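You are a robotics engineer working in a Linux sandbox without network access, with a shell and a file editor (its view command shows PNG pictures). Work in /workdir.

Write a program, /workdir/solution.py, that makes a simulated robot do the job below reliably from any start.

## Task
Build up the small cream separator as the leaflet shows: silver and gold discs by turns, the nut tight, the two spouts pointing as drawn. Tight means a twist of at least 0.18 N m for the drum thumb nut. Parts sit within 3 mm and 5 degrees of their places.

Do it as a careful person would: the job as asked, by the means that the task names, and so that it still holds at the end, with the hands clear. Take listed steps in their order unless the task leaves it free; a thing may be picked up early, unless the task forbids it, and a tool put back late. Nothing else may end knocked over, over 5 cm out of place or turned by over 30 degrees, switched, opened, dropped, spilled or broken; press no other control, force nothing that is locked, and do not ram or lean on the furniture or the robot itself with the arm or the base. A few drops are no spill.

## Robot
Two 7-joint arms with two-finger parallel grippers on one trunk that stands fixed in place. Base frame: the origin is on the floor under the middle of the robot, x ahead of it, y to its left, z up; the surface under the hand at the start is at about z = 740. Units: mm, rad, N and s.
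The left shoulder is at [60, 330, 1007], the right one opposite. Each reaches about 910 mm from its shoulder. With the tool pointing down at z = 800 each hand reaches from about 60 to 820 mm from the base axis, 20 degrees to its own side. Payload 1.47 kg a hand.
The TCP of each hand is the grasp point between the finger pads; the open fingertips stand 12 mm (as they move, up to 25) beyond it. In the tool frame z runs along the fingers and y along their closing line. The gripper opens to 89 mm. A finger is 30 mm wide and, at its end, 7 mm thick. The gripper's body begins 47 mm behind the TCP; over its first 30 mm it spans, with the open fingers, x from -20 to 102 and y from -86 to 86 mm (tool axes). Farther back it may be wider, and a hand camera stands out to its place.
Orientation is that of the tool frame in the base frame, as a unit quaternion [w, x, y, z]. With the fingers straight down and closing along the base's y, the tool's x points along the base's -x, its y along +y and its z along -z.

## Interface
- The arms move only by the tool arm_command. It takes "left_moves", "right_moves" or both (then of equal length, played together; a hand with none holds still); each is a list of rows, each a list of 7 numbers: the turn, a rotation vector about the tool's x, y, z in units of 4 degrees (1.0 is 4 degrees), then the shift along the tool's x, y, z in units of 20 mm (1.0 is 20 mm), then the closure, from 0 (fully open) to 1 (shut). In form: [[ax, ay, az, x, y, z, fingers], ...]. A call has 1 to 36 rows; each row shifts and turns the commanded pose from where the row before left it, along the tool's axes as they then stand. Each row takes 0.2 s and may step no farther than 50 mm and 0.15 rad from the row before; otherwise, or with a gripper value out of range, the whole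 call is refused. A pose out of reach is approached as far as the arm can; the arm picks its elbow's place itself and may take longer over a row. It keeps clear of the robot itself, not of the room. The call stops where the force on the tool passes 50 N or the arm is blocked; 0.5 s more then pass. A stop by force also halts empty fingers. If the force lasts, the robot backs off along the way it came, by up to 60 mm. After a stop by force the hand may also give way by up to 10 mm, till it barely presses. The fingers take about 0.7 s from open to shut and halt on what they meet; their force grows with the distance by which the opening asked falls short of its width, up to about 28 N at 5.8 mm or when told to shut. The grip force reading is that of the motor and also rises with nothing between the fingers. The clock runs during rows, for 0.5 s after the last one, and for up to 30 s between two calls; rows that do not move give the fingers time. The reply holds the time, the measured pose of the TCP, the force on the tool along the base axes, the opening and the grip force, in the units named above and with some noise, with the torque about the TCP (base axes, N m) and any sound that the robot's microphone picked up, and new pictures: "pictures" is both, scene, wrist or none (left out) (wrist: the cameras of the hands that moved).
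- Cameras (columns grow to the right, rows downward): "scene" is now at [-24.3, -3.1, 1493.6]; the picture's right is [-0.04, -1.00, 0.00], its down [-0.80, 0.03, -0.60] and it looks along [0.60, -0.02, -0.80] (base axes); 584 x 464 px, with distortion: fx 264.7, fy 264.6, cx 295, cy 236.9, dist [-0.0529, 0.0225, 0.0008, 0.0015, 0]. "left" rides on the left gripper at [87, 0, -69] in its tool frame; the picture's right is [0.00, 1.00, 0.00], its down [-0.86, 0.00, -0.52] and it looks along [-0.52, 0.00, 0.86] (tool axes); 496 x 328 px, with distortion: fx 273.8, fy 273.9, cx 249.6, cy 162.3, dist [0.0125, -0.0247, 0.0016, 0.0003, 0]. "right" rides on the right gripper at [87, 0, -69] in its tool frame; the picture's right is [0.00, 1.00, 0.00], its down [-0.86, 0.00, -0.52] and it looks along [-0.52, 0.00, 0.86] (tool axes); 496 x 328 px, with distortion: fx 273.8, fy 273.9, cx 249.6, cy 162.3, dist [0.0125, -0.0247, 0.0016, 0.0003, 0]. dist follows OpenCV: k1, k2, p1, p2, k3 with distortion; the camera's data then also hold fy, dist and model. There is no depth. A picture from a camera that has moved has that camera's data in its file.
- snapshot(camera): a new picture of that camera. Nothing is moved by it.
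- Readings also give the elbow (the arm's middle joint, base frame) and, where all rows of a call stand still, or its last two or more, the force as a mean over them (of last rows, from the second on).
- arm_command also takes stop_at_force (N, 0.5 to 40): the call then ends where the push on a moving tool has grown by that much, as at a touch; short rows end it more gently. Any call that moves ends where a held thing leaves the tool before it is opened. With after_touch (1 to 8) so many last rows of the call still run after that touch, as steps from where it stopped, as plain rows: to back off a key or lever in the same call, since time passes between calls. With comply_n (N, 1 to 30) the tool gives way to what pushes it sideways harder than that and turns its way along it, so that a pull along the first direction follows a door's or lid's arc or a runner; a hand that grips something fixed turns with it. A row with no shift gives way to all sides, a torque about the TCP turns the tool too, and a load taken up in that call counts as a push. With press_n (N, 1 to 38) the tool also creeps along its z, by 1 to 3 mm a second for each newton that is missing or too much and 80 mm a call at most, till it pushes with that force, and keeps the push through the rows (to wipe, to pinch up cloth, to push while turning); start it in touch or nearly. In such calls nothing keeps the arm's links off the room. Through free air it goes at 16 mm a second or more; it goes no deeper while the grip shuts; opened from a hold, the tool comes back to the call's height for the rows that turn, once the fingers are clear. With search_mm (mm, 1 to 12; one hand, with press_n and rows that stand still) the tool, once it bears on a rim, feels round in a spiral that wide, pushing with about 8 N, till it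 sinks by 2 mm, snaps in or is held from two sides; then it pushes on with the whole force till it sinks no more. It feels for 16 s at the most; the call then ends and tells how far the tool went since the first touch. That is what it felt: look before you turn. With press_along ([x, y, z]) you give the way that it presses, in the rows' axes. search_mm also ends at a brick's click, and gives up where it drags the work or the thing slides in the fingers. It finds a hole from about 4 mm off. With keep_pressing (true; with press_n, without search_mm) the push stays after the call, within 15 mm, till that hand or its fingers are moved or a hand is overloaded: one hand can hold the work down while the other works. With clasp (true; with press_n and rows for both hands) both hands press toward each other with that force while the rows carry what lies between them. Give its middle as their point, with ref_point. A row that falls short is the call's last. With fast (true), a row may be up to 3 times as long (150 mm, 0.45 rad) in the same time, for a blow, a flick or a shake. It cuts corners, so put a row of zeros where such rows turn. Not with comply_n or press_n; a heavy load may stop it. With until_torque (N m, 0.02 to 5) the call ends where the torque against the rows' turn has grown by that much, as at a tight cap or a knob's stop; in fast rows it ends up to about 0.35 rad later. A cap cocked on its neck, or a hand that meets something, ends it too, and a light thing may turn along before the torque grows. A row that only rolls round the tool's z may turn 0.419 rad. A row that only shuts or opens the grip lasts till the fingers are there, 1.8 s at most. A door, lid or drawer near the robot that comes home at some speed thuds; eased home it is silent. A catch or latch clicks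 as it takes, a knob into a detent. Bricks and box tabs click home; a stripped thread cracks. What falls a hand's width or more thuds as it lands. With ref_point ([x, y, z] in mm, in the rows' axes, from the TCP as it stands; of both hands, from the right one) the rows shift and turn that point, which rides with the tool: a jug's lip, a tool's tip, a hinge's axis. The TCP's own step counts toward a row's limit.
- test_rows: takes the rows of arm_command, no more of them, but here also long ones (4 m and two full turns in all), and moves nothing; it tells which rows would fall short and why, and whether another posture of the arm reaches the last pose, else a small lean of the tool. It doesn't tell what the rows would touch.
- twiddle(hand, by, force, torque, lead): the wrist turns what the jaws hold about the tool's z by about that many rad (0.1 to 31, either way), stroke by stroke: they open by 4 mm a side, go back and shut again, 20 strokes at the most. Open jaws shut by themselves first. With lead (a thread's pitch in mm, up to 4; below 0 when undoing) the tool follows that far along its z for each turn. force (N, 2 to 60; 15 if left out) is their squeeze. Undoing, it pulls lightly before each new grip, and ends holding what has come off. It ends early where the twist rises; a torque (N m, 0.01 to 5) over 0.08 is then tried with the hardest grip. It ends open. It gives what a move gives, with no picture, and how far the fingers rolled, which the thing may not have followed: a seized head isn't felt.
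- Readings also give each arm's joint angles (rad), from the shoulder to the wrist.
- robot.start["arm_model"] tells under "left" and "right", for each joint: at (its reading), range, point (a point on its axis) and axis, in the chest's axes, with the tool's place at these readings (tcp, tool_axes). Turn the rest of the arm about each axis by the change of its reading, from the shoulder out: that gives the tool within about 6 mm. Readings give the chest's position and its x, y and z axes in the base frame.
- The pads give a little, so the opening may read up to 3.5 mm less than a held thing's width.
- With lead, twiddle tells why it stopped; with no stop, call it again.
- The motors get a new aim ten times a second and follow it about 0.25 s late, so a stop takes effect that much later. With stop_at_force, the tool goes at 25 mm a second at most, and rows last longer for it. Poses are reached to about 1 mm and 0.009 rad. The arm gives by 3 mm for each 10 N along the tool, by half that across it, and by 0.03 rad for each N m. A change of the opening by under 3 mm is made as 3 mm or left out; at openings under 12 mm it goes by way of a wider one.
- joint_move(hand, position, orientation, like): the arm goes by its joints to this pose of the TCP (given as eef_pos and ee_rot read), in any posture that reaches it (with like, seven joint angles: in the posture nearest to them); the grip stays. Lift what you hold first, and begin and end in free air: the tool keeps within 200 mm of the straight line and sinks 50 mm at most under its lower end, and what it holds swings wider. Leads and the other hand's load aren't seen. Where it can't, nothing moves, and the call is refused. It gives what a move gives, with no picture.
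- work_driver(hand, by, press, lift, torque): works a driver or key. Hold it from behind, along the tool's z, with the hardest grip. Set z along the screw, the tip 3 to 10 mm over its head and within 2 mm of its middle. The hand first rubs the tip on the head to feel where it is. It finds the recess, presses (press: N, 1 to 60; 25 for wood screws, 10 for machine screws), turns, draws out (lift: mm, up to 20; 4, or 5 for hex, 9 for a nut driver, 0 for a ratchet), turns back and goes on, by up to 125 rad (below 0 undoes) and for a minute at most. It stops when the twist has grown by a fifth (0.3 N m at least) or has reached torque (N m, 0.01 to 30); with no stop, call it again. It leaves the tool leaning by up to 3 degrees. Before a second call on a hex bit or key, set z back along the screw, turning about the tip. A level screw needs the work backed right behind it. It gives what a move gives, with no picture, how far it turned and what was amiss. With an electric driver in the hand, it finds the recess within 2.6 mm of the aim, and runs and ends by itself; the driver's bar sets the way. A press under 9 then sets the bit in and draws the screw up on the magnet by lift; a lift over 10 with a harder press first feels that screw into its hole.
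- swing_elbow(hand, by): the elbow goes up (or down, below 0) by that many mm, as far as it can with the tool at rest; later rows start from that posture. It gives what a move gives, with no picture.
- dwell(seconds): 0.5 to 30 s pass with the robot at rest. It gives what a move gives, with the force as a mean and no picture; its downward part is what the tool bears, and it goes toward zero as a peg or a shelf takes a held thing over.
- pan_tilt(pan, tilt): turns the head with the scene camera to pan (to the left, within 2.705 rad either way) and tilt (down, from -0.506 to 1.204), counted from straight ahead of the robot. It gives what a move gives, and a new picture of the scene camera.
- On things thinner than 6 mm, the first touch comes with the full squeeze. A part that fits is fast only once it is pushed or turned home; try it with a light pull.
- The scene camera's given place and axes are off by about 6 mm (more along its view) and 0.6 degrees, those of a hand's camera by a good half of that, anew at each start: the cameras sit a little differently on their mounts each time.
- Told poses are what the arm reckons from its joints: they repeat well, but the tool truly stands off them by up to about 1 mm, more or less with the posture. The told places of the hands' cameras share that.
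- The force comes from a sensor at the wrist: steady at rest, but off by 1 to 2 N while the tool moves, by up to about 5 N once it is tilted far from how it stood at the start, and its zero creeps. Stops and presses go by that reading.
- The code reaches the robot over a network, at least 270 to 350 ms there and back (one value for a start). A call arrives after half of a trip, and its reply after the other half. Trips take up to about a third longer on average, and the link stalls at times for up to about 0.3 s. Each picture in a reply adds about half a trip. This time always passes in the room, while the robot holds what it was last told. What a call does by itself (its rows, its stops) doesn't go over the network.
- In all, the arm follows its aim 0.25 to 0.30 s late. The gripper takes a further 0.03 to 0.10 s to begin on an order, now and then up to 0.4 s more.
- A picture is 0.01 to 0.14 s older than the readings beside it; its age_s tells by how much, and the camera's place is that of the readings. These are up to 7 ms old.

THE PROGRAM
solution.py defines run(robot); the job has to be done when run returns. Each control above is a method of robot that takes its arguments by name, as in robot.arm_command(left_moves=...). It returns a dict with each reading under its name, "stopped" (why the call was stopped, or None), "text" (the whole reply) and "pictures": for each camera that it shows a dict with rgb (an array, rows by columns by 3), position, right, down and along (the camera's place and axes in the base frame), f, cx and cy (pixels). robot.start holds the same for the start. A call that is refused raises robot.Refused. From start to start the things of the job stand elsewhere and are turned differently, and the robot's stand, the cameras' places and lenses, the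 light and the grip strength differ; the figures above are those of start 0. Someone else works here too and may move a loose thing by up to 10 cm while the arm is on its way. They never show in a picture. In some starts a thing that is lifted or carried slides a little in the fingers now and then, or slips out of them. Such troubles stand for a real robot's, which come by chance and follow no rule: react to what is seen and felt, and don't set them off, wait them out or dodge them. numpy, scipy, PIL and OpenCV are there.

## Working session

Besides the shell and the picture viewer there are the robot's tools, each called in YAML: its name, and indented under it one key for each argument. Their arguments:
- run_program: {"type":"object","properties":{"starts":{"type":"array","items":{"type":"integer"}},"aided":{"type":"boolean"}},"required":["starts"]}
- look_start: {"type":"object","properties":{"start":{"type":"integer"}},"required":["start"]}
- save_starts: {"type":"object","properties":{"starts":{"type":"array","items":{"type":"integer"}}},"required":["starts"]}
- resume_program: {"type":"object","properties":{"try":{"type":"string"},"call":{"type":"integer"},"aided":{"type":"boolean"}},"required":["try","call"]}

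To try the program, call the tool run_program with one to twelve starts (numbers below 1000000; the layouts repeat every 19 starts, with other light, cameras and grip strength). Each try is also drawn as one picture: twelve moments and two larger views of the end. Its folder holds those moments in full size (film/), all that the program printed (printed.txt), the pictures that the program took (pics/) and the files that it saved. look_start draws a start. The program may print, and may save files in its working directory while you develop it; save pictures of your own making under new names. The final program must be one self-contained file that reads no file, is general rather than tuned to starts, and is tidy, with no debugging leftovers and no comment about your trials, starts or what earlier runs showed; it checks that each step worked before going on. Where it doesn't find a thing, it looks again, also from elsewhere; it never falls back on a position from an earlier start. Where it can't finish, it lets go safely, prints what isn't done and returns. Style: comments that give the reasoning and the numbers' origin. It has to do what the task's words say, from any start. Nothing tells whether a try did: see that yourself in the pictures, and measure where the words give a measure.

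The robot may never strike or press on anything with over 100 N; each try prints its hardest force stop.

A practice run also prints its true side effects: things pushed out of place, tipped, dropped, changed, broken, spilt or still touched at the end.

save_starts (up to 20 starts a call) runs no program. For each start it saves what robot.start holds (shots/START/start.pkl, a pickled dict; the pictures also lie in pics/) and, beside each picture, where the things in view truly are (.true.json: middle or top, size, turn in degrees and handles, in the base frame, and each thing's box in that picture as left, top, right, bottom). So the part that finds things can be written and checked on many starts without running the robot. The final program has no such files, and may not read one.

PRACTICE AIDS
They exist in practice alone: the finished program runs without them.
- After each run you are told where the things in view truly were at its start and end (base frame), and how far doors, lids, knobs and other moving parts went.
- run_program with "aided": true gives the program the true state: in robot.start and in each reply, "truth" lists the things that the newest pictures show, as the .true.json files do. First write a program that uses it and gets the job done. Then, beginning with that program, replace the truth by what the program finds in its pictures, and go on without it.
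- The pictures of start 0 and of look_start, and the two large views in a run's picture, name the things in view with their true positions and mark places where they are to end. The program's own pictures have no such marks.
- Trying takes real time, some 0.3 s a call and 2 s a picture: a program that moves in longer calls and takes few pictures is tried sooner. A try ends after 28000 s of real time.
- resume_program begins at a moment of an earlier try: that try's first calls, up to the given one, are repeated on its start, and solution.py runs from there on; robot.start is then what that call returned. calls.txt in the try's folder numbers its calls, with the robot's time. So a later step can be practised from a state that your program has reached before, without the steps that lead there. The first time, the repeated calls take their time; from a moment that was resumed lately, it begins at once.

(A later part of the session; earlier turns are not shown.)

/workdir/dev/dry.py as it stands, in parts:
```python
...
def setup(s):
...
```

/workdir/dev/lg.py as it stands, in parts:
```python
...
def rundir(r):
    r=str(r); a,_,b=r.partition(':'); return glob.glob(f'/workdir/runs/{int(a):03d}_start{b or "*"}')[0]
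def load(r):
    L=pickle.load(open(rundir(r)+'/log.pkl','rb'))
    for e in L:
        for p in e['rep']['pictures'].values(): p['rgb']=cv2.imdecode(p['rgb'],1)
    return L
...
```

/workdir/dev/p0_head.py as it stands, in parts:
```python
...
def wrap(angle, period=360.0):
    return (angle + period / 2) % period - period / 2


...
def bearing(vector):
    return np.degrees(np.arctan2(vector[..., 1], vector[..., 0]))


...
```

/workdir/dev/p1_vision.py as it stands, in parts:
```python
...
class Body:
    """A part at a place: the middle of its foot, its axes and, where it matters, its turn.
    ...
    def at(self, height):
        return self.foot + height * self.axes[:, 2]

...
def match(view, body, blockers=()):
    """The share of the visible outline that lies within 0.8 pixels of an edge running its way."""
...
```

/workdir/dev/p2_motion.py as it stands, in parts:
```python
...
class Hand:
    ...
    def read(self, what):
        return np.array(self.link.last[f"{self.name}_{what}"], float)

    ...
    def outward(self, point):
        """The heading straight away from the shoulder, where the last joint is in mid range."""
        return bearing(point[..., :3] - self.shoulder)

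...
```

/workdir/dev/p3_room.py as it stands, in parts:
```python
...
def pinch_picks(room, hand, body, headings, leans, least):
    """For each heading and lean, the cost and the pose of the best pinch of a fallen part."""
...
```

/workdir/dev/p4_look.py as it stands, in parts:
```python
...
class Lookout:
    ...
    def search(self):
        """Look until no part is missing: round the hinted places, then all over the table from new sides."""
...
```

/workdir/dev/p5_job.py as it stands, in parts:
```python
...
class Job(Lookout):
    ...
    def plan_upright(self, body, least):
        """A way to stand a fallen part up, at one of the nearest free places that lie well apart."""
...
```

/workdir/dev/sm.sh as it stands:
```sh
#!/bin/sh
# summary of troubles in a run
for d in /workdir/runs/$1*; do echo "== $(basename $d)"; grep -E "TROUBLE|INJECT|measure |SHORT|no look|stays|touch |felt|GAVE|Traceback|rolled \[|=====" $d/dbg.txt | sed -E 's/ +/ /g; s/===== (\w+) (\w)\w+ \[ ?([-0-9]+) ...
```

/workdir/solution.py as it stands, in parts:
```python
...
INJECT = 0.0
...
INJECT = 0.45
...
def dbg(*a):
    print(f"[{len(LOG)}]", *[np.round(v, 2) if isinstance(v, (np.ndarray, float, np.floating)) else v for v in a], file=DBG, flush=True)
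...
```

View /workdir/tmp/a.png

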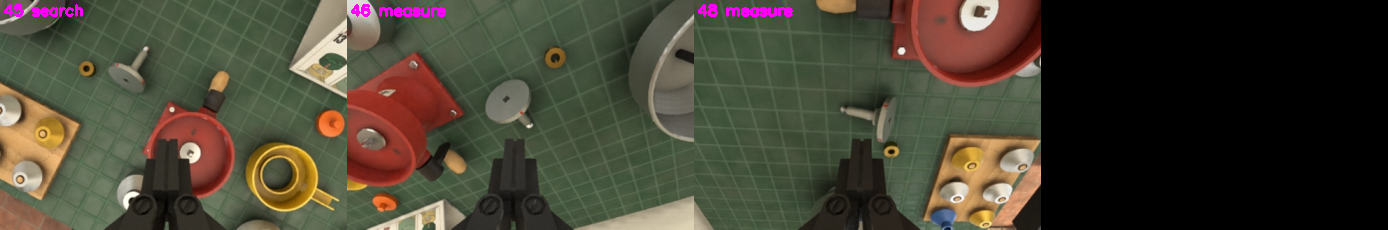

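```bash
cd /workdir/dev; cat > /tmp/t.py <<'E'
import re,glob,pickle,numpy as np
rows=[]
for d in sorted(glob.glob('/workdir/runs/04[34]_start*')):
    L=pickle.load(open(d+'/log.pkl','rb')); ST=pickle.load(open(d+'/states.pkl','rb')); T=open(d+'/dbg.txt').read().split('\n')
    stand=np.array(list(ST.values())[0]['stack'][0][1])
    for i,l in enumerate(T):
        m=re.match(r'\[(\d+)\] INJECT (\w+) (\d+)',l)
        if not m: continue
        e=L[int(m[1])]; key=list(e['args'])[0]; side=key[:-6]; p=np.array(e['rep'][side+'_eef_pos']); last=np.array(e['args'][key][-1][3:6])*20
        res=None
        for l2 in T[i+1:]:
            if 'INJECT' in l2 or 'GAVE' in l2: break
            m2=re.search(r'measure '+m[2]+r' \[\s*([-\d.]+)\s+([-\d.]+)\s+([-\d.]+)\s*\] tip ([\d.]+) low ([-\d.]+) ([\d.]+)',l2)
            if m2 and float(m2[6])>0.72: res=(round(np.hypot(float(m2[1])-p[0],float(m2[2])-p[1])),round(float(m2[4]))); break
        rows.append((round(p[2]-740),d[-3:],m[2],int(round(np.hypot(*(p-stand)[:2]))),int(round(np.hypot(*last[:2]))),res))
for r in sorted(rows,key=lambda r:r[0]):
    if r[0]>105: print(*r,end=' | ')
low=[r for r in rows if r[0]<=105]; print('\nlow',len(low),[r[1:3]+r[5:] for r in low if not r[5] or r[5][1]>10 or r[5][0]>70])
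E
python3 /tmp/t.py
```

```text
118 122 chamber 142 0 (32, 0) | 119 125 gold 117 0 (9, 1) | 120 115 top 363 31 (30, 0) | 122 113 gold 117 0 (7, 1) | 122 119 top 248 35 (18, 0) | 122 120 silver 163 0 (8, 0) | 123 112 silver 164 33 (6, 0) | 123 116 top 148 32 (22, 0) | 125 115 hood 127 4 (5, 0) | 125 122 silver 216 0 (2, 0) | 125 124 hood 126 0 (2, 0) | 128 112 gold 118 33 (18, 1) | 140 125 tank 374 31 (30, 0) | 141 122 tank 271 33 (32, 0) | 151 119 gold 117 0 (5, 1) | 152 120 top 119 8 (6, 0) | 156 117 silver 120 7 (95, 178) | 158 125 nut 121 4 (8, 1) | 158 127 nut 111 1 (16, 89) | 159 113 nut 114 0 (9, 1) | 167 118 hood 116 1 (20, 0) | 168 112 float 162 5 (13, 1) | 169 119 base 169 0 (19, 0) | 169 120 hood 115 10 None | 178 122 cream 110 13 (50, 0) | 189 116 nut 148 0 (19, 1) | 202 121 base 2 31 (33, 18) | 202 123 base 61 31 None | 203 113 base 1 0 None | 203 126 base 61 31 (110, 112) | 204 122 base 65 30 (70, 0) | 205 118 base 92 31 (34, 0) | 209 125 silver 164 4 (50, 0) | 210 113 silver 163 0 (6, 0) | 210 127 base 120 0 (4, 0) | 211 114 silver 130 33 None | 211 122 top 163 4 (17, 0) | 213 122 silver 66 33 None | 215 124 silver 163 0 (3, 1) | 216 124 gold 2 29 (352, 178) | 222 115 nut 2 0 None | 227 112 hood 170 0 (3, 0) | 228 117 hood 136 34 (14, 0) | 230 125 hood 125 0 (2, 0) | 233 118 float 159 0 (2, 1) | 235 122 float 161 0 (5, 1) | 342 115 tank 172 5 (19, 0) | 
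low 25 [('117', 'silver', (18, 19)), ('118', 'gold', (30, 30)), ('119', 'silver', (26, 24)), ('120', 'silver', (12, 31)), ('122', 'gold', None)]
```

```bash
cd /workdir/dev; ./sm.sh 044_start124 | awk '/measure/{ if ($NF<0.6) {r++; next}} {print} END{print r" weak"}' | cut -c1-110 | grep -A14 -m1 "=hood"; python3 - <<'E'
from lg import *
import re
for run,pat in (('44:124','hood stopped|SLIP|left the tool'),('44:122','INJECT gold')):
    L=load(run); T=open(rundir(run)+'/dbg.txt').read().split('\n')
    for l in T:
        if re.search(pat,l) and 'TEXT' not in l:
            n=int(l[1:l.index(']')]); e=L[n if 'INJECT' in l else n-1]; s=list(e['args'])[0][:-6]; print(run,l[:60],e['rep'][s+'_eef_pos'],np.array(e['args'][s+'_moves'][-1][3:6])*20,[x for x in e['rep']['text'].split('\n') if 'heard' in x])
E
```

```text
[387] =hood:r(378,-141)
[394] INJECT hood 11
[395] !! right hand stopped short (injected slip) 
[406] measure hood [ 380.3 -142.0 769.9] tip 0.1 low 0.0 0.9
[406] =hood:r(382,-143)
[413] !! right hand SLIP 10
[425] measure hood [ 375.9 -146.2 769.6] tip 0.0 low -0.1 0.9
[425] =hood:r(375,-146)
[432] !! right hand SLIP 5
[489] !! drum hood was not found 
[555] !! drum hood was not found 
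[615] !! drum hood was not found 
[620] GAVE UP hood
34 weak
44:124 [210] TROUBLE the left hand stopped short (stopped in row 5  [649.4, 26.5, 803.4] [0. 0. 0.] []
44:124 [413] TROUBLE the right hand stopped short (stopped in row 1 [385.1, -142.8, 808.9] [0. 0. 0.] []
44:124 [432] TROUBLE the right hand stopped short (stopped in row 5 [377.6, -144.6, 906.8] [0. 0. 0.] []
44:122 [138] INJECT gold 13 [374.4, -113.6, 832.0] [20.57 20.85 -0.1 ] ['heard: thud']
```

```bash
cd /workdir/dev; grep -n "ground" p*.py hook.py dry.py mc.py | cut -c1-150; cat > /tmp/t.py <<'E'
from dry import *
import pickle
from lg import rundir
ST=pickle.load(open(rundir('44:126')+'/states.pkl','rb')); s=ST[min(ST)]
job=setup(126%19); room=job.room; B=lambda v:[Body(k,f,np.array(a),y) for k,f,a,y in v]
room.stack=B(s['stack']); room.loose=[b for b in B(s['loose']) if b.kind!='base']; job.ground=[np.array(g) for g in s['ground']]
for az in range(-180,180,30):
    axes=Rotation.from_euler('ZY',[az,112.2],degrees=True).as_matrix(); b=Body('base',np.array([636.3,46.6,759.5])-38.9*axes[:,2],axes)
    room.loose.append(b); out=[]
    for least in (1,-6):
        t=job.plan_upright(b,least); out.append(t and (t.hand.name,round(t.cost),np.round(t.pick[3:]).tolist(),np.round(t.place[4])))
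    h=job.hands[0]; turns=bearing(b.axes[:,2])+np.array([0,180]); c=b.at(3.5); leans=np.arange(-60.,86,5)
    H,T=np.array(list(product(h.outward(c)+wrap(turns-h.outward(c)),leans))).T
    f,_=pinch_picks(room,h,b,H,T,1); print(az,out,[(round(a),round(t)) for a,t,x in zip(H,T,f) if np.isfinite(x)][::3])
    room.loose.remove(b)
E
PYTHONPATH=.:$PYTHONPATH python3 /tmp/t.py
```

```text
p3_room.py:87:    def free_places(self, body, ground, room):
p3_room.py:90:        Any point midway between two places where things have stood (`ground`) is sure to be on the table.
p3_room.py:92:        middles = (np.array(ground)[:, None, :2] + np.array(ground)[:, :2]).reshape(-1, 2) / 2
p3_room.py:384:def drag_shifts(room, body, ground):
p3_room.py:388:    outline = cv2.convexHull(np.float32([middle, *ground])[:, :2].copy())
p4_look.py:17:        self.hints, self.ground, self.doubted, self.suspected, self.fallen = [], [], [], [], set()
p4_look.py:150:                self.ground.append(body.foot)
p4_look.py:213:        return (self.room.off_leaflet(point) > 0 and min(np.linalg.norm(point - place) for place in self.ground) < 300
p5_job.py:47:        places = self.room.free_pegs() if body.kind in ON_PEGS else self.room.free_places(body, self.ground, room)
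p5_job.py:60:            for shift in drag_shifts(self.room, body, self.ground):
p5_job.py:81:        for place in self.room.free_places(body, self.ground, body.shape.radius + 40):
hook.py:48:                pegs=L(r.pegs), leaflet=L(r.leaflet), ground=L(job.ground), hints=L(job.hints), fallen=sorted(job.fallen), tight=job.nut_ti
hook.py:56:    job.ground, job.hints, job.nut_tight = A(s["ground"]), A(s["hints"]), s["tight"]
hook.py:70:    P = job.room.free_places(body, job.ground, body.shape.radius + 45)[:60]
dry.py:11:    room.pegs=[b.foot for b in room.loose if b.foot[2]>750]; job.ground=[b.foot for b in room.loose]
-180 [None, None] [(0, -15), (0, 0), (0, 15), (0, 30), (0, 45), (0, 60), (0, 75)]
-150 [None, None] [(-150, -50), (-150, -35), (-150, -20), (-150, -5), (-150, 10), (30, -25), (30, -10), (30, 5), (30, 20), (30, 35), (30, 50)]
-120 [None, None] [(-120, -40), (-120, -25), (-120, -10), (-120, 5), (-120, 20), (-120, 35), (-120, 50), (60, -40), (60, -25), (60, -10), (60, 5), (60, 20), (60, 35), (60, 50)]
-90 [None, None] [(-90, -45), (-90, -30), (-90, -15), (-90, 0), (-90, 15), (-90, 30), (90, -10), (90, 5), (90, 20), (90, 35)]
-60 [None, None] [(-60, -35), (-60, -20), (-60, -5), (-60, 10), (-60, 25), (-60, 40), (-60, 55), (120, -50), (120, -35), (120, -20), (120, -5), (120, 10)]
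-30 [None, None] [(-30, -20), (-30, -5), (-30, 10), (-30, 25), (-30, 55)]
0 [None, None] [(0, -30), (0, -15), (0, 0), (0, 15), (0, 40), (0, 55), (0, 75)]
30 [None, None] [(30, -45), (30, -30), (30, -15), (30, 0), (30, 15), (30, 30), (-150, -30), (-150, -15), (-150, 0), (-150, 15), (-150, 30)]
60 [None, None] [(60, -50), (60, -35), (60, -20), (60, -5), (60, 10), (-120, 10), (-120, 25), (-120, 40), (-120, 55)]
90 [None, None] [(90, -50), (90, -35), (90, -20), (90, -5), (90, 10), (-90, -15), (-90, 0), (-90, 15), (-90, 30), (-90, 45), (-90, 60)]
120 [None, None] [(120, -45), (120, -30), (120, -15), (120, 0), (-60, 0), (-60, 15), (-60, 30), (-60, 45), (-60, 60)]
150 [None, None] [(-30, -5), (-30, 10), (-30, 25), (-30, 40), (-30, 55), (-30, 70)]
```

```bash
cd /workdir/dev; ls; wc -l p*.py hook.py; cat build.sh
```

```text
bak
bak2
bak3
bak4
bak5
bak6
bak7
bd.py
bd2.py
build.py
build.sh
c1.py
c2.py
c3.py
c4.py
cal1.py
cal2.py
ck.py
ck2.py
ck3.py
col1.py
core.py
det1.py
det2.py
det3.py
drops.py
dry.py
dry2.py
dry3.py
e1.py
e2.py
e3.py
e4.py
e5.py
e6.py
e7.py
ed.py
f1.py
fall.py
fin.py
final_v1.py
fit.py
fl.py
fl2.py
fl3.py
fl4.py
flip.txt
g1.py
g2.pkl
g2.py
g3.py
gd.py
geo.py
h1.py
h2.py
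hook.py
inh.py
jt.py
jumps.py
kin.py
leaf.py
leaf2.py
leaf3.py
lg.py
lib0.py
marks.py
mc.py
mounts.pkl
old_p4.txt
p0_head.py
p1_vision.py
p2_motion.py
p3_room.py
p4_look.py
p5_job.py
path.py
plate.py
prof.py
r1.py
r2.py
r3.py
rg.py
rg2.py
rg3.py
rp.py
rz.py
rz2.py
sheet.py
sl2.py
slides.py
sm.sh
t1.py
t2.py
t3.py
t9.py
tr.py
track.py
tro.py
tro2.py
tt.py
u1.py
u2.py
u3.py
why.py
x1.txt
x2.txt
    73 p0_head.py
   682 p1_vision.py
   211 p2_motion.py
   412 p3_room.py
   323 p4_look.py
   569 p5_job.py
    11 path.py
    14 plate.py
     6 prof.py
   112 hook.py
  2413 total
#!/bin/sh
cd /workdir/dev; python3 build.py "$@"
```

```bash
cd /workdir/dev; cat p0_head.py; cat p3_room.py
```

```text
"""Builds up the small cream separator as its leaflet shows.

The head camera finds the stand and the leaflet. Each hand's camera is then
calibrated on the stand, and finds the parts by fitting their circular edges.
Each part is looked at before it is taken, while it is held and once it is in
place. A part that was moved or has slipped is searched for and taken anew.

Lengths are in mm and angles in degrees, in the base frame, unless told otherwise.
"""
from itertools import product

import cv2
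import numpy as np
from scipy import ndimage
from scipy.spatial.transform import Rotation

# The height of the work surface, as the task gives it.
TABLE = 740.0
UP = np.array([0.0, 0.0, 1.0])


class Trouble(Exception):
    """A step did not work."""


def wrap(angle, period=360.0):
    return (angle + period / 2) % period - period / 2


def toward(angle):
    """The level unit vector at this compass angle (degrees from +x to +y)."""
    angle = np.radians(angle)
    return np.stack([np.cos(angle), np.sin(angle), 0 * angle], -1)


def turned(points, angles):
    """These points turned about the vertical by each of the angles: one row of points for each."""
    x, y, z = np.asarray(points, float).T[..., None]
    return x * toward(angles)[:, None] + y * toward(angles + 90)[:, None] + z * UP


def bearing(vector):
    return np.degrees(np.arctan2(vector[..., 1], vector[..., 0]))


def unit(vector):
    return vector / np.maximum(np.linalg.norm(vector, axis=-1, keepdims=True), 1e-9)


def tool_axes(pose):
    """Tool axes as columns, for poses (x, y, z, heading, lean, roll).

    At zero angles the fingers point down and the camera side faces +x. A lean
    swings the fingers toward the camera side, about their closing line, so the
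    pads stay upright; the heading then turns all of it about the vertical.
    """
    angles = np.asarray(pose, float)[..., 3:] * [1, -1, 1]
    return Rotation.from_euler("ZYX", angles, degrees=True).as_matrix() * [1, -1, -1]


def pose_of(point, axes, near):
    """The pose with these tool axes, its heading within half a turn of `near`."""
    heading, lean, roll = Rotation.from_matrix(axes * [1, -1, -1]).as_euler("ZYX", degrees=True)
    return np.r_[point, near + wrap(heading - near), -lean, roll]


def raised(pose, by):
    return pose + [0, 0, by, 0, 0, 0]


def finger_reach(gap):
    """How far the fingertips stand beyond the TCP: they swing on 52 mm links."""
    return np.sqrt(52.0 ** 2 - (gap / 2 - 10) ** 2) - 26.7


def apart(middles, radii, cylinders):
    """For each pose (first axis), the least distance between its balls and upright cylinders."""
    x, y, radius, top = cylinders.T
    beside = np.hypot(middles[..., 0, None] - x, middles[..., 1, None] - y) - radius
    above = middles[..., 2, None] - top
    distance = np.where((beside > 0) & (above > 0), np.hypot(beside, above), np.maximum(beside, above))
    return (distance.min(2) - radii).min(1)


class Room:
    """What stands on the table, and the ways past it."""

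    def __init__(self, hands):
        self.hands = hands
        self.stack, self.loose, self.pegs = [], [], []
        self.leaflet = self.latest = None
        self.rim_turn, self.failed, self.nut_axis = 0.0, [], UP

    def cylinders(self, without=()):
        """Everything but these bodies.

        A missing part may stand anywhere, so the table then counts as full to the
        tank's height, and the stack as bearing the part that was last brought to it.
        """
        bodies = self.stack + self.loose
        lacking = len(bodies) + sum(hand.load is not None for hand in self.hands) <= len(STEPS)
        bodies += [self.latest] if lacking and self.latest else []
        found = [footprint(body) for body in bodies if body not in without]
        found += [[(*peg[:2], 7, TABLE + 41), (*peg[:2], 56, BOARD)] for peg in self.pegs
                  if not any(np.linalg.norm(body.foot - peg) < 8 for body in without)]
        return np.vstack(found + [(600, 0, 2000, TABLE + 112 if lacking else 0)])

    def off_axis(self, point):
        return np.linalg.norm(point[:2] - self.stack[0].foot[:2])

    def axis_of(self, body):
        """Where a part's upper end points. The nut's ends look alike, so it goes by what was last known, else up."""
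        axis = body.axes[:, 2]
        return -axis if body.kind == "nut" and axis @ (self.nut_axis + 0.3 * UP) < 0 else axis

    def off_leaflet(self, points):
        """From these points to the leaning sheet or what is behind it, less 25 mm for the head camera's error.

        The sheet's prop takes up some 210 mm of the table, and the wall stands 55 mm off the table's far edge.
        """
        middle, angle = self.leaflet
        back, along, up = np.moveaxis((points - middle) @ np.array([toward(angle), toward(angle + 90), UP]).T, -1, 0)
        sheet = np.linalg.norm(np.maximum([0.454 * up - 0.891 * back, abs(along) - 210, up - 265], 0), axis=0)
        return np.minimum(sheet, middle[0] + 265 - points[..., 0]) - 25

    def clearance(self, hand, poses, gap, near=(), load=None):
        """The least distance from the hand to anything, for each pose. The fingers may be at the bodies `near`."""
        middles, radii = hand.balls(poses, gap)
        body, fingers = slice(FINGER_BALLS, None), slice(FINGER_BALLS)
        others = everything = self.cylinders([one for one in near if one.tip_angle() > 20])
        if near:
            # What the last of them lies on is no more in the fingers' way than the table is.
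            others = self.cylinders(near)
            others[others[:, 3] < near[-1].lowest() + 2.5, 3] = 0
        distances = [apart(middles[:, body], radii[body], everything) + 5,
                     (middles[:, body, 2] - radii[body]).min(1) - TABLE,
                     apart(middles[:, fingers], radii[fingers], others),
                     (self.off_leaflet(middles) - radii).min(1)]
        if not near:
            distances.append((middles[:, fingers, 2] - radii[fingers]).min(1) - TABLE)
        if load is not None:
            feet = poses[:, :3] + tool_axes(poses) @ load.foot
            distances += [apart(feet[:, None], 0, others + [0, 0, load.shape.radius, 0]),
                          self.off_leaflet(feet) - load.shape.radius]
            if load.kind in TROUGHS:
                trough = feet[:, None] + toward(load.yaw + poses[:, 3])[:, None] * np.array([70, 90, 110])[:, None]
                distances += [apart(trough + 18 * UP, 14, others), self.off_leaflet(trough).min(1) - 14]
        return np.minimum.reduce(distances)

    def note_peg(self, place):
        self.pegs = [peg for peg in self.pegs if np.linalg.norm(peg - place) > 40] + [place.copy()]

    def by_pegs(self, point):
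        """Whether a point is on or at the pegs' board, whose corners lie 65 mm from the nearest peg."""
        return any(np.linalg.norm(point - peg) < 90 for peg in self.pegs)

    def free_pegs(self):
        return [peg for peg in self.pegs if all(np.linalg.norm(peg - body.foot) > 50 for body in self.loose)]

    def free_places(self, body, ground, room):
        """Places on the table with this much room round them, the nearest to a body first.

        Any point midway between two places where things have stood (`ground`) is sure to be on the table.
        """
        middles = (np.array(ground)[:, None, :2] + np.array(ground)[:, :2]).reshape(-1, 2) / 2
        middles = np.unique(np.round(middles / 20) * 20, axis=0)
        middles = np.c_[middles, np.full(len(middles), TABLE)]
        free = np.minimum(apart(middles[:, None] - 100 * UP, 0, self.cylinders([body])[:-1]), self.off_leaflet(middles))
        return sorted(middles[free > room], key=lambda place: np.linalg.norm(place - body.foot))

    def low_ways(self, start, goal, load):
        """Ways for a held part that rise only beside the goal, the safest first.

        Should the part slip, a short fall on the bare table leaves it upright,
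        while a fall on another part makes it tumble.
        """
        back, ways = bearing(start - goal), []
        others = self.cylinders()[:-1] + [0, 0, load.shape.radius, 0]
        for up, angle, beside, bend in product((0, 25, 60, 100), (0, 40, -40, 80, -80), (90, 135),
                                               (0, 80, -80, 160, -160)):
            first, high = raised(start, up), goal + np.r_[(load.shape.radius + beside) * toward(back + angle), 0, 0, 0]
            low = np.r_[high[:2], min(first[2], high[2]), high[3:]]
            ways.append([start, first, (first + low) / 2 + np.r_[bend * toward(back + 90), 0, 0, 0], low, high, goal])

        def risk(way):
            feet = between(way, 15, 90)
            feet = feet[:, :3] + tool_axes(feet) @ load.foot
            over = apart((feet * [1, 1, 0])[:, None], 0, others) < 0
            return (0.3 + np.minimum(feet[:, 2] - TABLE, 90) / 90 + 3 * over).sum()

        return sorted(ways, key=risk)

    @staticmethod
    def short_ways(hand, start, goal):
        """Ways up, across and down, the shortest first."""
        rises, middle = (0, 30, 60, 100, 150, 210, 280), (start + goal) / 2
        inward = np.r_[-toward(hand.outward(middle)), 0, 0, 0]
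        stops = [[]] + [[raised(middle, up) + back * inward] for up in (60, 160, 260) for back in (-90, 0, 110)]
        if hand.load is None:
            stops += [[raised(middle * [1, 1, 1, 1, 0, 0], up)] for up in (0, 100)]
        ways = [[start, raised(start, up), *stop, raised(goal, down), goal]
                for up, down, stop in product(rises, rises, stops)]
        return sorted(ways, key=lambda way: np.linalg.norm(np.diff(way, axis=0)[:, :3], axis=1).sum() + 20 * len(way))

    def route(self, hand, start, goal, gap, load=None):
        """The best way that is in reach and keeps 18 mm off everything, or at need 8 mm; or None."""
        ends, tested = np.array([start, goal]), {}
        room = self.clearance(hand, ends, gap, load=load)
        least = {bent: min(0, hand.slack(ends, bent).min() - 1) for bent in (5, None)}

        def free(a, b, margin, bent):
            key = (a.tobytes(), b.tobytes(), margin, bent)
            if key not in tested:
                poses = between([a, b], 20, 10)
                tested[key] = (hand.slack(poses, bent).min() >= least[bent]
                               and self.clearance(hand, poses, gap, load=load).min() >= margin)
            return tested[key]

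        ways = self.short_ways(hand, start, goal)
        if load is not None and self.off_axis(goal) < 80 < self.off_axis(start):
            ways = self.low_ways(start, goal, load) + ways
        for across, bent in ((18, 5), (18, None), (8, None)):
            for way in ways:
                # Only a leg straight up or down may pass as near to things as its end does.
                margins = [min(room[0] - 2, 0)] + [across] * (len(way) - 3)
                margins.append(min(room[1] - 2, 0 if np.allclose(way[-2][:2], goal[:2]) else across))
                if all(free(a, b, margin, bent) for a, b, margin in zip(way[:-1], way[1:], margins)):
                    return way[1:]
        return None


# From this far over its grip the open fingers clear a part, and the camera shows all of it.
LOOK_RISE = 65


class Grip:
    """How a kind of part is held (mm, degrees).

    width: between the pads. spare: how much wider they come down. low: the
    lowest finger corner over the part's foot. depth: how far behind the
    fingertips the part's axis crosses the pads. aside: from that axis to the
    TCP, for a wall that is pinched. lean: the most that the tool may lean.
    """

    def __init__(self, width, spare, low, depth, lean, aside=0.0):
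        self.width, self.opening, self.low, self.depth = width, min(width + spare, OPEN), low, depth
        self.lean, self.aside, self.rise = lean, aside, LOOK_RISE

    def height(self, lean):
        """The height of the held point over the foot, and how far toward the pad's low corner it lies."""
        back, angle = -6 * np.clip(lean / 15, -1, 1), np.radians(abs(lean))
        return self.low + self.depth * np.cos(angle) + (15 - abs(back)) * np.sin(angle), back

    def poses(self, foot, headings, lean, side):
        height, back = self.height(lean)
        poses = np.zeros((len(headings), 6))
        poses[:, 3], poses[:, 4] = headings, lean
        held = [back, side * self.aside, finger_reach(self.width) - self.depth]
        poses[:, :3] = foot + height * UP - tool_axes(poses) @ held
        return poses


# The widths are those of the shapes above; the leans are as far as the hand stays clear of the part itself.
DISC_GRIP = Grip(56, 18, -7, 5, 40)
GRIPS = {
    "base": Grip(14, 26, 44, 12, 48),
    "silver": DISC_GRIP,
    "gold": DISC_GRIP,
    "top": Grip(22.4, 24, 17.5, 6, 32),
    "hood": Grip(67.6, 21, 16, 8, 40),
    "nut": Grip(26.4, 22, 3, 5, 40),
    "milk": Grip(5, 13, 24, 8, 32, 54.3),
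    "cream": Grip(5, 13, 24, 8, 32, 54.3),
    "chamber": Grip(5, 13, 29, 8, 32, 54.3),
    "float": Grip(13.6, 22, 12.5, 6, 32),
    "tank": Grip(23.6, 30, 83, 10, 52),
}
# A disc that lies on the table offers only its 1.5 mm rim to the very fingertips.
FLAT_GRIP = Grip(56, 8, 1, 0.8, 0)
LEANS = (0, 8, 16, 24, 32, 40, 46, 52, -8, -16, -24)


def grip_for(body):
    return FLAT_GRIP if GRIPS[body.kind] is DISC_GRIP and body.foot[2] < PEG_SHOULDER - 4 else GRIPS[body.kind]


class Transfer:
    """One hand's way to take a part with a grip and to set it down at a target, over which it first rises by `lift`."""

    def __init__(self, hand, grip, body, pick, target, place, lift, cost):
        self.hand, self.grip, self.body, self.pick = hand, grip, body, pick
        self.target, self.place, self.lift, self.cost = target, place, lift, cost


def pose_costs(room, hand, poses, rise, gap, near, least):
    """How awkward it is to come down to each pose; infinite if it is out of reach or within `least` mm of a thing."""
    slack = np.minimum(hand.slack(poses), hand.slack(raised(poses, rise)))
    costs, good = np.full(len(poses), np.inf), slack > 3
    if good.any():
        clear = np.minimum.reduce([room.clearance(hand, raised(poses[good], up), gap, near) for up in (0, 30)])
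        costs[good] = np.where(clear > least, 0.08 * abs(poses[good, 3] - hand.outward(poses[good]))
                               + 0.04 * np.maximum(-hand.side * poses[good, 1], 0)
                               - 0.25 * np.minimum(slack[good], 35) - 2.0 * np.minimum(clear, 10), np.inf)
    # Each failure makes poses like it dearer, so that the next try goes about it differently.
    for pose in room.failed:
        costs += 8 * (abs(poses - pose) < [40, 40, 40, 25, 12, 90]).all(1)
    return costs


def plan_transfer(room, hand, body, target, lift, upright, least):
    """This hand's ways to take a standing part to the place of `target`, the easiest for each lean.

    The tool keeps its lean, so the part stays upright. If the target has a yaw,
    the part has to end at it, give or take the turns after which it repeats.
    """
    grip = grip_for(body)
    stack = room.stack + [body] if room.off_axis(target.foot) < 20 else [target]
    source = room.stack + [body] if room.off_axis(body.foot) < 60 else [body]
    headings = hand.outward(body.foot) + np.arange(-140.0, 141, 10)
    if grip is FLAT_GRIP:
        headings += wrap(room.rim_turn - headings, 30)
    ends, allowed = hand.outward(target.foot) + np.arange(-140.0, 141, 10), True
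    if target.yaw is not None:
        turn = target.yaw - body.yaw
        ends += wrap(headings[0] + turn - ends[0], 10)
        allowed = abs(wrap(ends - headings[:, None] - turn, PERIODS[body.kind])) < 1
    leans = [lean for lean in LEANS if abs(lean) <= (0 if upright else grip.lean)]
    for lean, side in product(leans, (-1, 1) if grip.aside else (0,)):
        picks, places = grip.poses(body.foot, headings, lean, side), grip.poses(target.foot, ends, lean, side)
        first = pose_costs(room, hand, picks, grip.rise, grip.opening, source, least)
        # The camera should see the part past its neighbours.
        eyes = picks[:, :3] + tool_axes(picks) @ CAMERA
        sight = np.linspace(eyes, np.tile(body.at(body.shape.height), (len(eyes), 1)), 7, axis=1)
        first += 30 * (apart(sight, 6, room.cylinders(source)) < 0)
        if body.kind in TROUGHS:
            first[abs(wrap(headings + 90 * side - body.yaw)) < 40] = np.inf
        if np.isfinite(first).any():
            total = first[:, None] + pose_costs(room, hand, places, lift, grip.width + 12, stack, least)
            total = np.where(allowed, total + 0.02 * abs(ends - headings[:, None]) + max(0.6 * lean, -lean), np.inf)
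            i, j = np.unravel_index(total.argmin(), total.shape)
            if np.isfinite(total[i, j]):
                yield Transfer(hand, grip, body, picks[i], target, places[j], lift, total[i, j])


class Pinch:
    """A grip across a part's widest circle, which lies `height` over its foot, for a part that lies anyhow."""

    aside = 0.0

    def __init__(self, width, height, rise=LOOK_RISE):
        self.width, self.height, self.opening, self.rise = width, height, min(width + 18, OPEN), rise
        # A part that is pinched at its very foot can be rolled further on that edge, turning between the pads.
        self.rolls = height < 1

    def poses(self, body, headings, leans, twist):
        """Tool poses at these angles, then twisted about the part's axis; and how deep the pads take the circle.

        That is up to 8 mm, as far as the fingers' low corner stays 1.5 mm over the floor.
        """
        centre, angles = body.at(self.height), np.c_[np.zeros((len(leans), 3)), headings, leans, 0 * leans]
        axes = Rotation.from_rotvec(twist * body.axes[:, 2], degrees=True).as_matrix() @ tool_axes(angles)
        back = 6 * np.clip(axes[:, 2, 0] / -0.25, -1, 1)
        corner = abs(axes[:, 2, 0]) * (15 - abs(back)) + abs(axes[:, 2, 1]) * (self.opening / 2 + 7)
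        depths = np.minimum((centre[2] - corner - body.lowest() - 1.5) / np.maximum(-axes[:, 2, 2], 0.01), 8)
        points = centre - np.einsum("nij,nj->ni", axes, np.c_[back, 0 * back, finger_reach(self.width) - depths])
        return np.array([pose_of(*one) for one in zip(points, axes, headings)]), depths


DISC_PINCH = Pinch(56, 0.75)
PINCHES = {"base": Pinch(67.6, 3.5), "silver": DISC_PINCH, "gold": DISC_PINCH, "top": Pinch(56.6, 0.75),
           "hood": Pinch(67.6, 16), "nut": Pinch(26.4, 6.5), "float": Pinch(49.2, 5)}
# A nut that stands on an end is pinched near the upper one, where the fingers have room to lean far.
# A hand that leans so far sees it only from a lesser height.
END_PINCH = Pinch(26.4, 11, 40)
# A disc that is rolled down to this tilt falls onto its foot, as it topples only at 73 degrees.
ROLLED = 38.0


def pinch_for(body):
    return END_PINCH if body.kind == "nut" and body.tip_angle() < 20 else PINCHES[body.kind]


def pinch_picks(room, hand, body, headings, leans, least):
    """For each heading and lean, the cost and the pose of the best pinch of a fallen part."""
    pinch = pinch_for(body)
    near = room.stack + [body] if room.off_axis(body.at(pinch.height)) < 60 else [body]
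    best, picks = np.full(len(leans), np.inf), np.zeros((len(leans), 6))
    for twist in (0,) if abs(body.axes[2, 2]) > 0.99 else (0, 18, -18, 35, -35):
        poses, depths = pinch.poses(body, headings, leans, twist)
        costs = pose_costs(room, hand, poses, pinch.rise, pinch.opening, near, least)
        costs += 4 * (8 - depths) + 0.3 * abs(twist)
        better = (costs < best) & (depths > 1.5)
        best[better], picks[better] = costs[better], poses[better]
    return best, picks


def pinch_releases(room, hand, kind, places, leans):
    """Costs and poses for letting go, by place, heading and lean: as low as leaves the hand 6 mm over the table."""
    pinch = PINCHES[kind]
    spots = np.array([(*place, hand.outward(place) + turn, lean, 0)
                      for place in places for turn in range(-180, 180, 15) for lean in leans])
    balls = hand_balls(pinch.opening)
    spots[:, 2] += 6 + (balls[:, 3] - tool_axes(spots)[:, 2] @ balls[:, :3].T).max(1)
    ahead = np.c_[toward(spots[:, 3]), 0 * spots[:, :3]]
    # Rolling a disc on its edge takes the hand up to 22 mm ahead or back.
    ends = [raised(spots + far * ahead, abs(far) / 2) for far in ((-22, 0, 22) if pinch.rolls else (0,))]
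    costs = np.maximum.reduce([pose_costs(room, hand, poses, 60, pinch.opening, [Body(kind, places[0])], 4.0)
                               for poses in ends])
    # The part may roll a little, and the fingers then have to come straight down on it, which they can within 715 mm.
    costs += 0.3 * np.maximum(np.linalg.norm((spots[:, :3] - hand.shoulder)[:, :2], axis=1) - 600, 0)
    return costs.reshape(len(places), -1, len(leans)), spots.reshape(len(places), -1, len(leans), 6)


def plan_righting(room, hand, body, places, least):
    """This hand's ways to swing a fallen part about its level diameter and to let it go nearly upright.

    From there it rocks onto its foot. Where the hand has no room for the swing,
    the part is just laid where the hand could lean over it by 60 degrees.
    """
    pinch, shape, axis = pinch_for(body), body.shape, room.axis_of(body)
    centre, leans = body.at(pinch.height), np.arange(-60.0, 86, 5)
    turns = np.arange(0.0, 360, 15) if abs(axis[2]) > 0.99 else bearing(axis) + np.array([0, 180])
    headings, tilts = np.array(list(product(hand.outward(centre) + wrap(turns - hand.outward(centre)), leans))).T
    first, picks = pinch_picks(room, hand, body, headings, tilts, least)
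    if not np.isfinite(first).any():
        return
    second, spots = pinch_releases(room, hand, body.kind, places, leans)
    roomy = second[..., list(leans).index(60)]
    hull = (shape.hull - pinch.height * UP) * (axis @ body.axes[:, 2])
    topples = np.degrees(np.arctan2(shape.radius, shape.height / 2))
    for index in np.nonzero(np.isfinite(first))[0]:
        pick, cost, tilt = picks[index], first[index], tilts[index]
        tip = np.degrees(np.arctan2(axis @ toward(headings[index]), axis[2]))
        over = (centre - pick[:3]) @ tool_axes(pick)
        for number, lean in enumerate(leans):
            costs, left = second[..., number], wrap(tip - lean + tilt)
            if lean == tilt and abs(left) > topples - 10:
                costs = costs + 300 + (roomy if tip < 0 or abs(tip) > 170 else np.roll(roomy, 12, axis=1))
            elif abs(left) > (95 if pinch.rolls else max(topples - 10, abs(tip) - 90)):
                continue
            place = spots[..., number, :].reshape(-1, 6)[costs.argmin()]
            last = np.radians(min(abs(left), ROLLED) if pinch.rolls and abs(left) <= 95 else left)
            lowest = (hull @ [np.sin(last), 0, np.cos(last)]).min()
            drop = max(place[2] + tool_axes(place)[2] @ over + lowest - TABLE, 0)
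            total = (cost + costs.min() + max(abs(left) - 12, 0.2 * abs(left)) + 0.15 * (abs(tilt) + abs(lean))
                     + (4.0 if pinch.rolls else 0.8) * drop)
            if np.isfinite(total):
                yield Transfer(hand, pinch, body, pick, Body(body.kind, np.r_[place[:2], TABLE]), place, 60, total)


class Fingertip:
    """No grip at all: the shut fingers bear on a low part from above, to drag it to where it can be taken."""

    opening, rise = 0.0, LOOK_RISE


def drag_shifts(room, body, ground):
    """Level shifts that leave a low part sure to be on the table and scrape nothing on the way, the shortest first."""
    middle, others = body.middle(), room.cylinders([body])[:-1]
    others = others[others[:, 3] > body.lowest() + 2.5]
    outline = cv2.convexHull(np.float32([middle, *ground])[:, :2].copy())
    for length in (50, 90, 130, 170):
        shifts, scrapes = length * toward(np.arange(0.0, 360, 10)), []
        for shift in shifts:
            line = np.linspace(middle, middle + shift, 12) - 200 * UP
            free = np.minimum(apart(line[:, None], body.shape.radius, others), 5)
            # The cylinders are oversize, so the part may stay as near to them as it already is.
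            fits = cv2.pointPolygonTest(outline, line[-1, :2].tolist(), True) > -20 and free.min() > min(free[0], 0) - 3
            scrapes.append(-free.sum() if fits and free[-1] > 0 else np.inf)
        yield from (shifts[index] for index in np.argsort(scrapes) if np.isfinite(scrapes[index]))


def plan_drag(room, hand, body, shift):
    """This hand's way to drag a part by this shift, with the fingertips' lowest edge on its middle."""
    poses = np.array([(0, 0, 0, hand.outward(body.foot) + turn, lean, 0) for turn in range(-140, 141, 10)
                      for lean in LEANS])
    edges = np.c_[-15 * np.sign(poses[:, 4]), np.tile((0, finger_reach(0)), (len(poses), 1))]
    top = np.r_[body.middle()[:2], body.world(body.shape.hull)[:, 2].max()]
    poses[:, :3] = top - np.einsum("nij,nj->ni", tool_axes(poses), edges)
    step = np.r_[shift, 0, 0, 0]
    costs = np.maximum.reduce([pose_costs(room, hand, poses + share * step, LOOK_RISE, 0, [body], 3.0)
                               for share in np.linspace(0, 1, 5)]) + 0.2 * abs(poses[:, 4] - 16)
    if np.isfinite(costs.min()):
        pick = poses[costs.argmin()]
        yield Transfer(hand, Fingertip(), body, pick, body.shifted(step), pick + step, 40, costs.min())
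```

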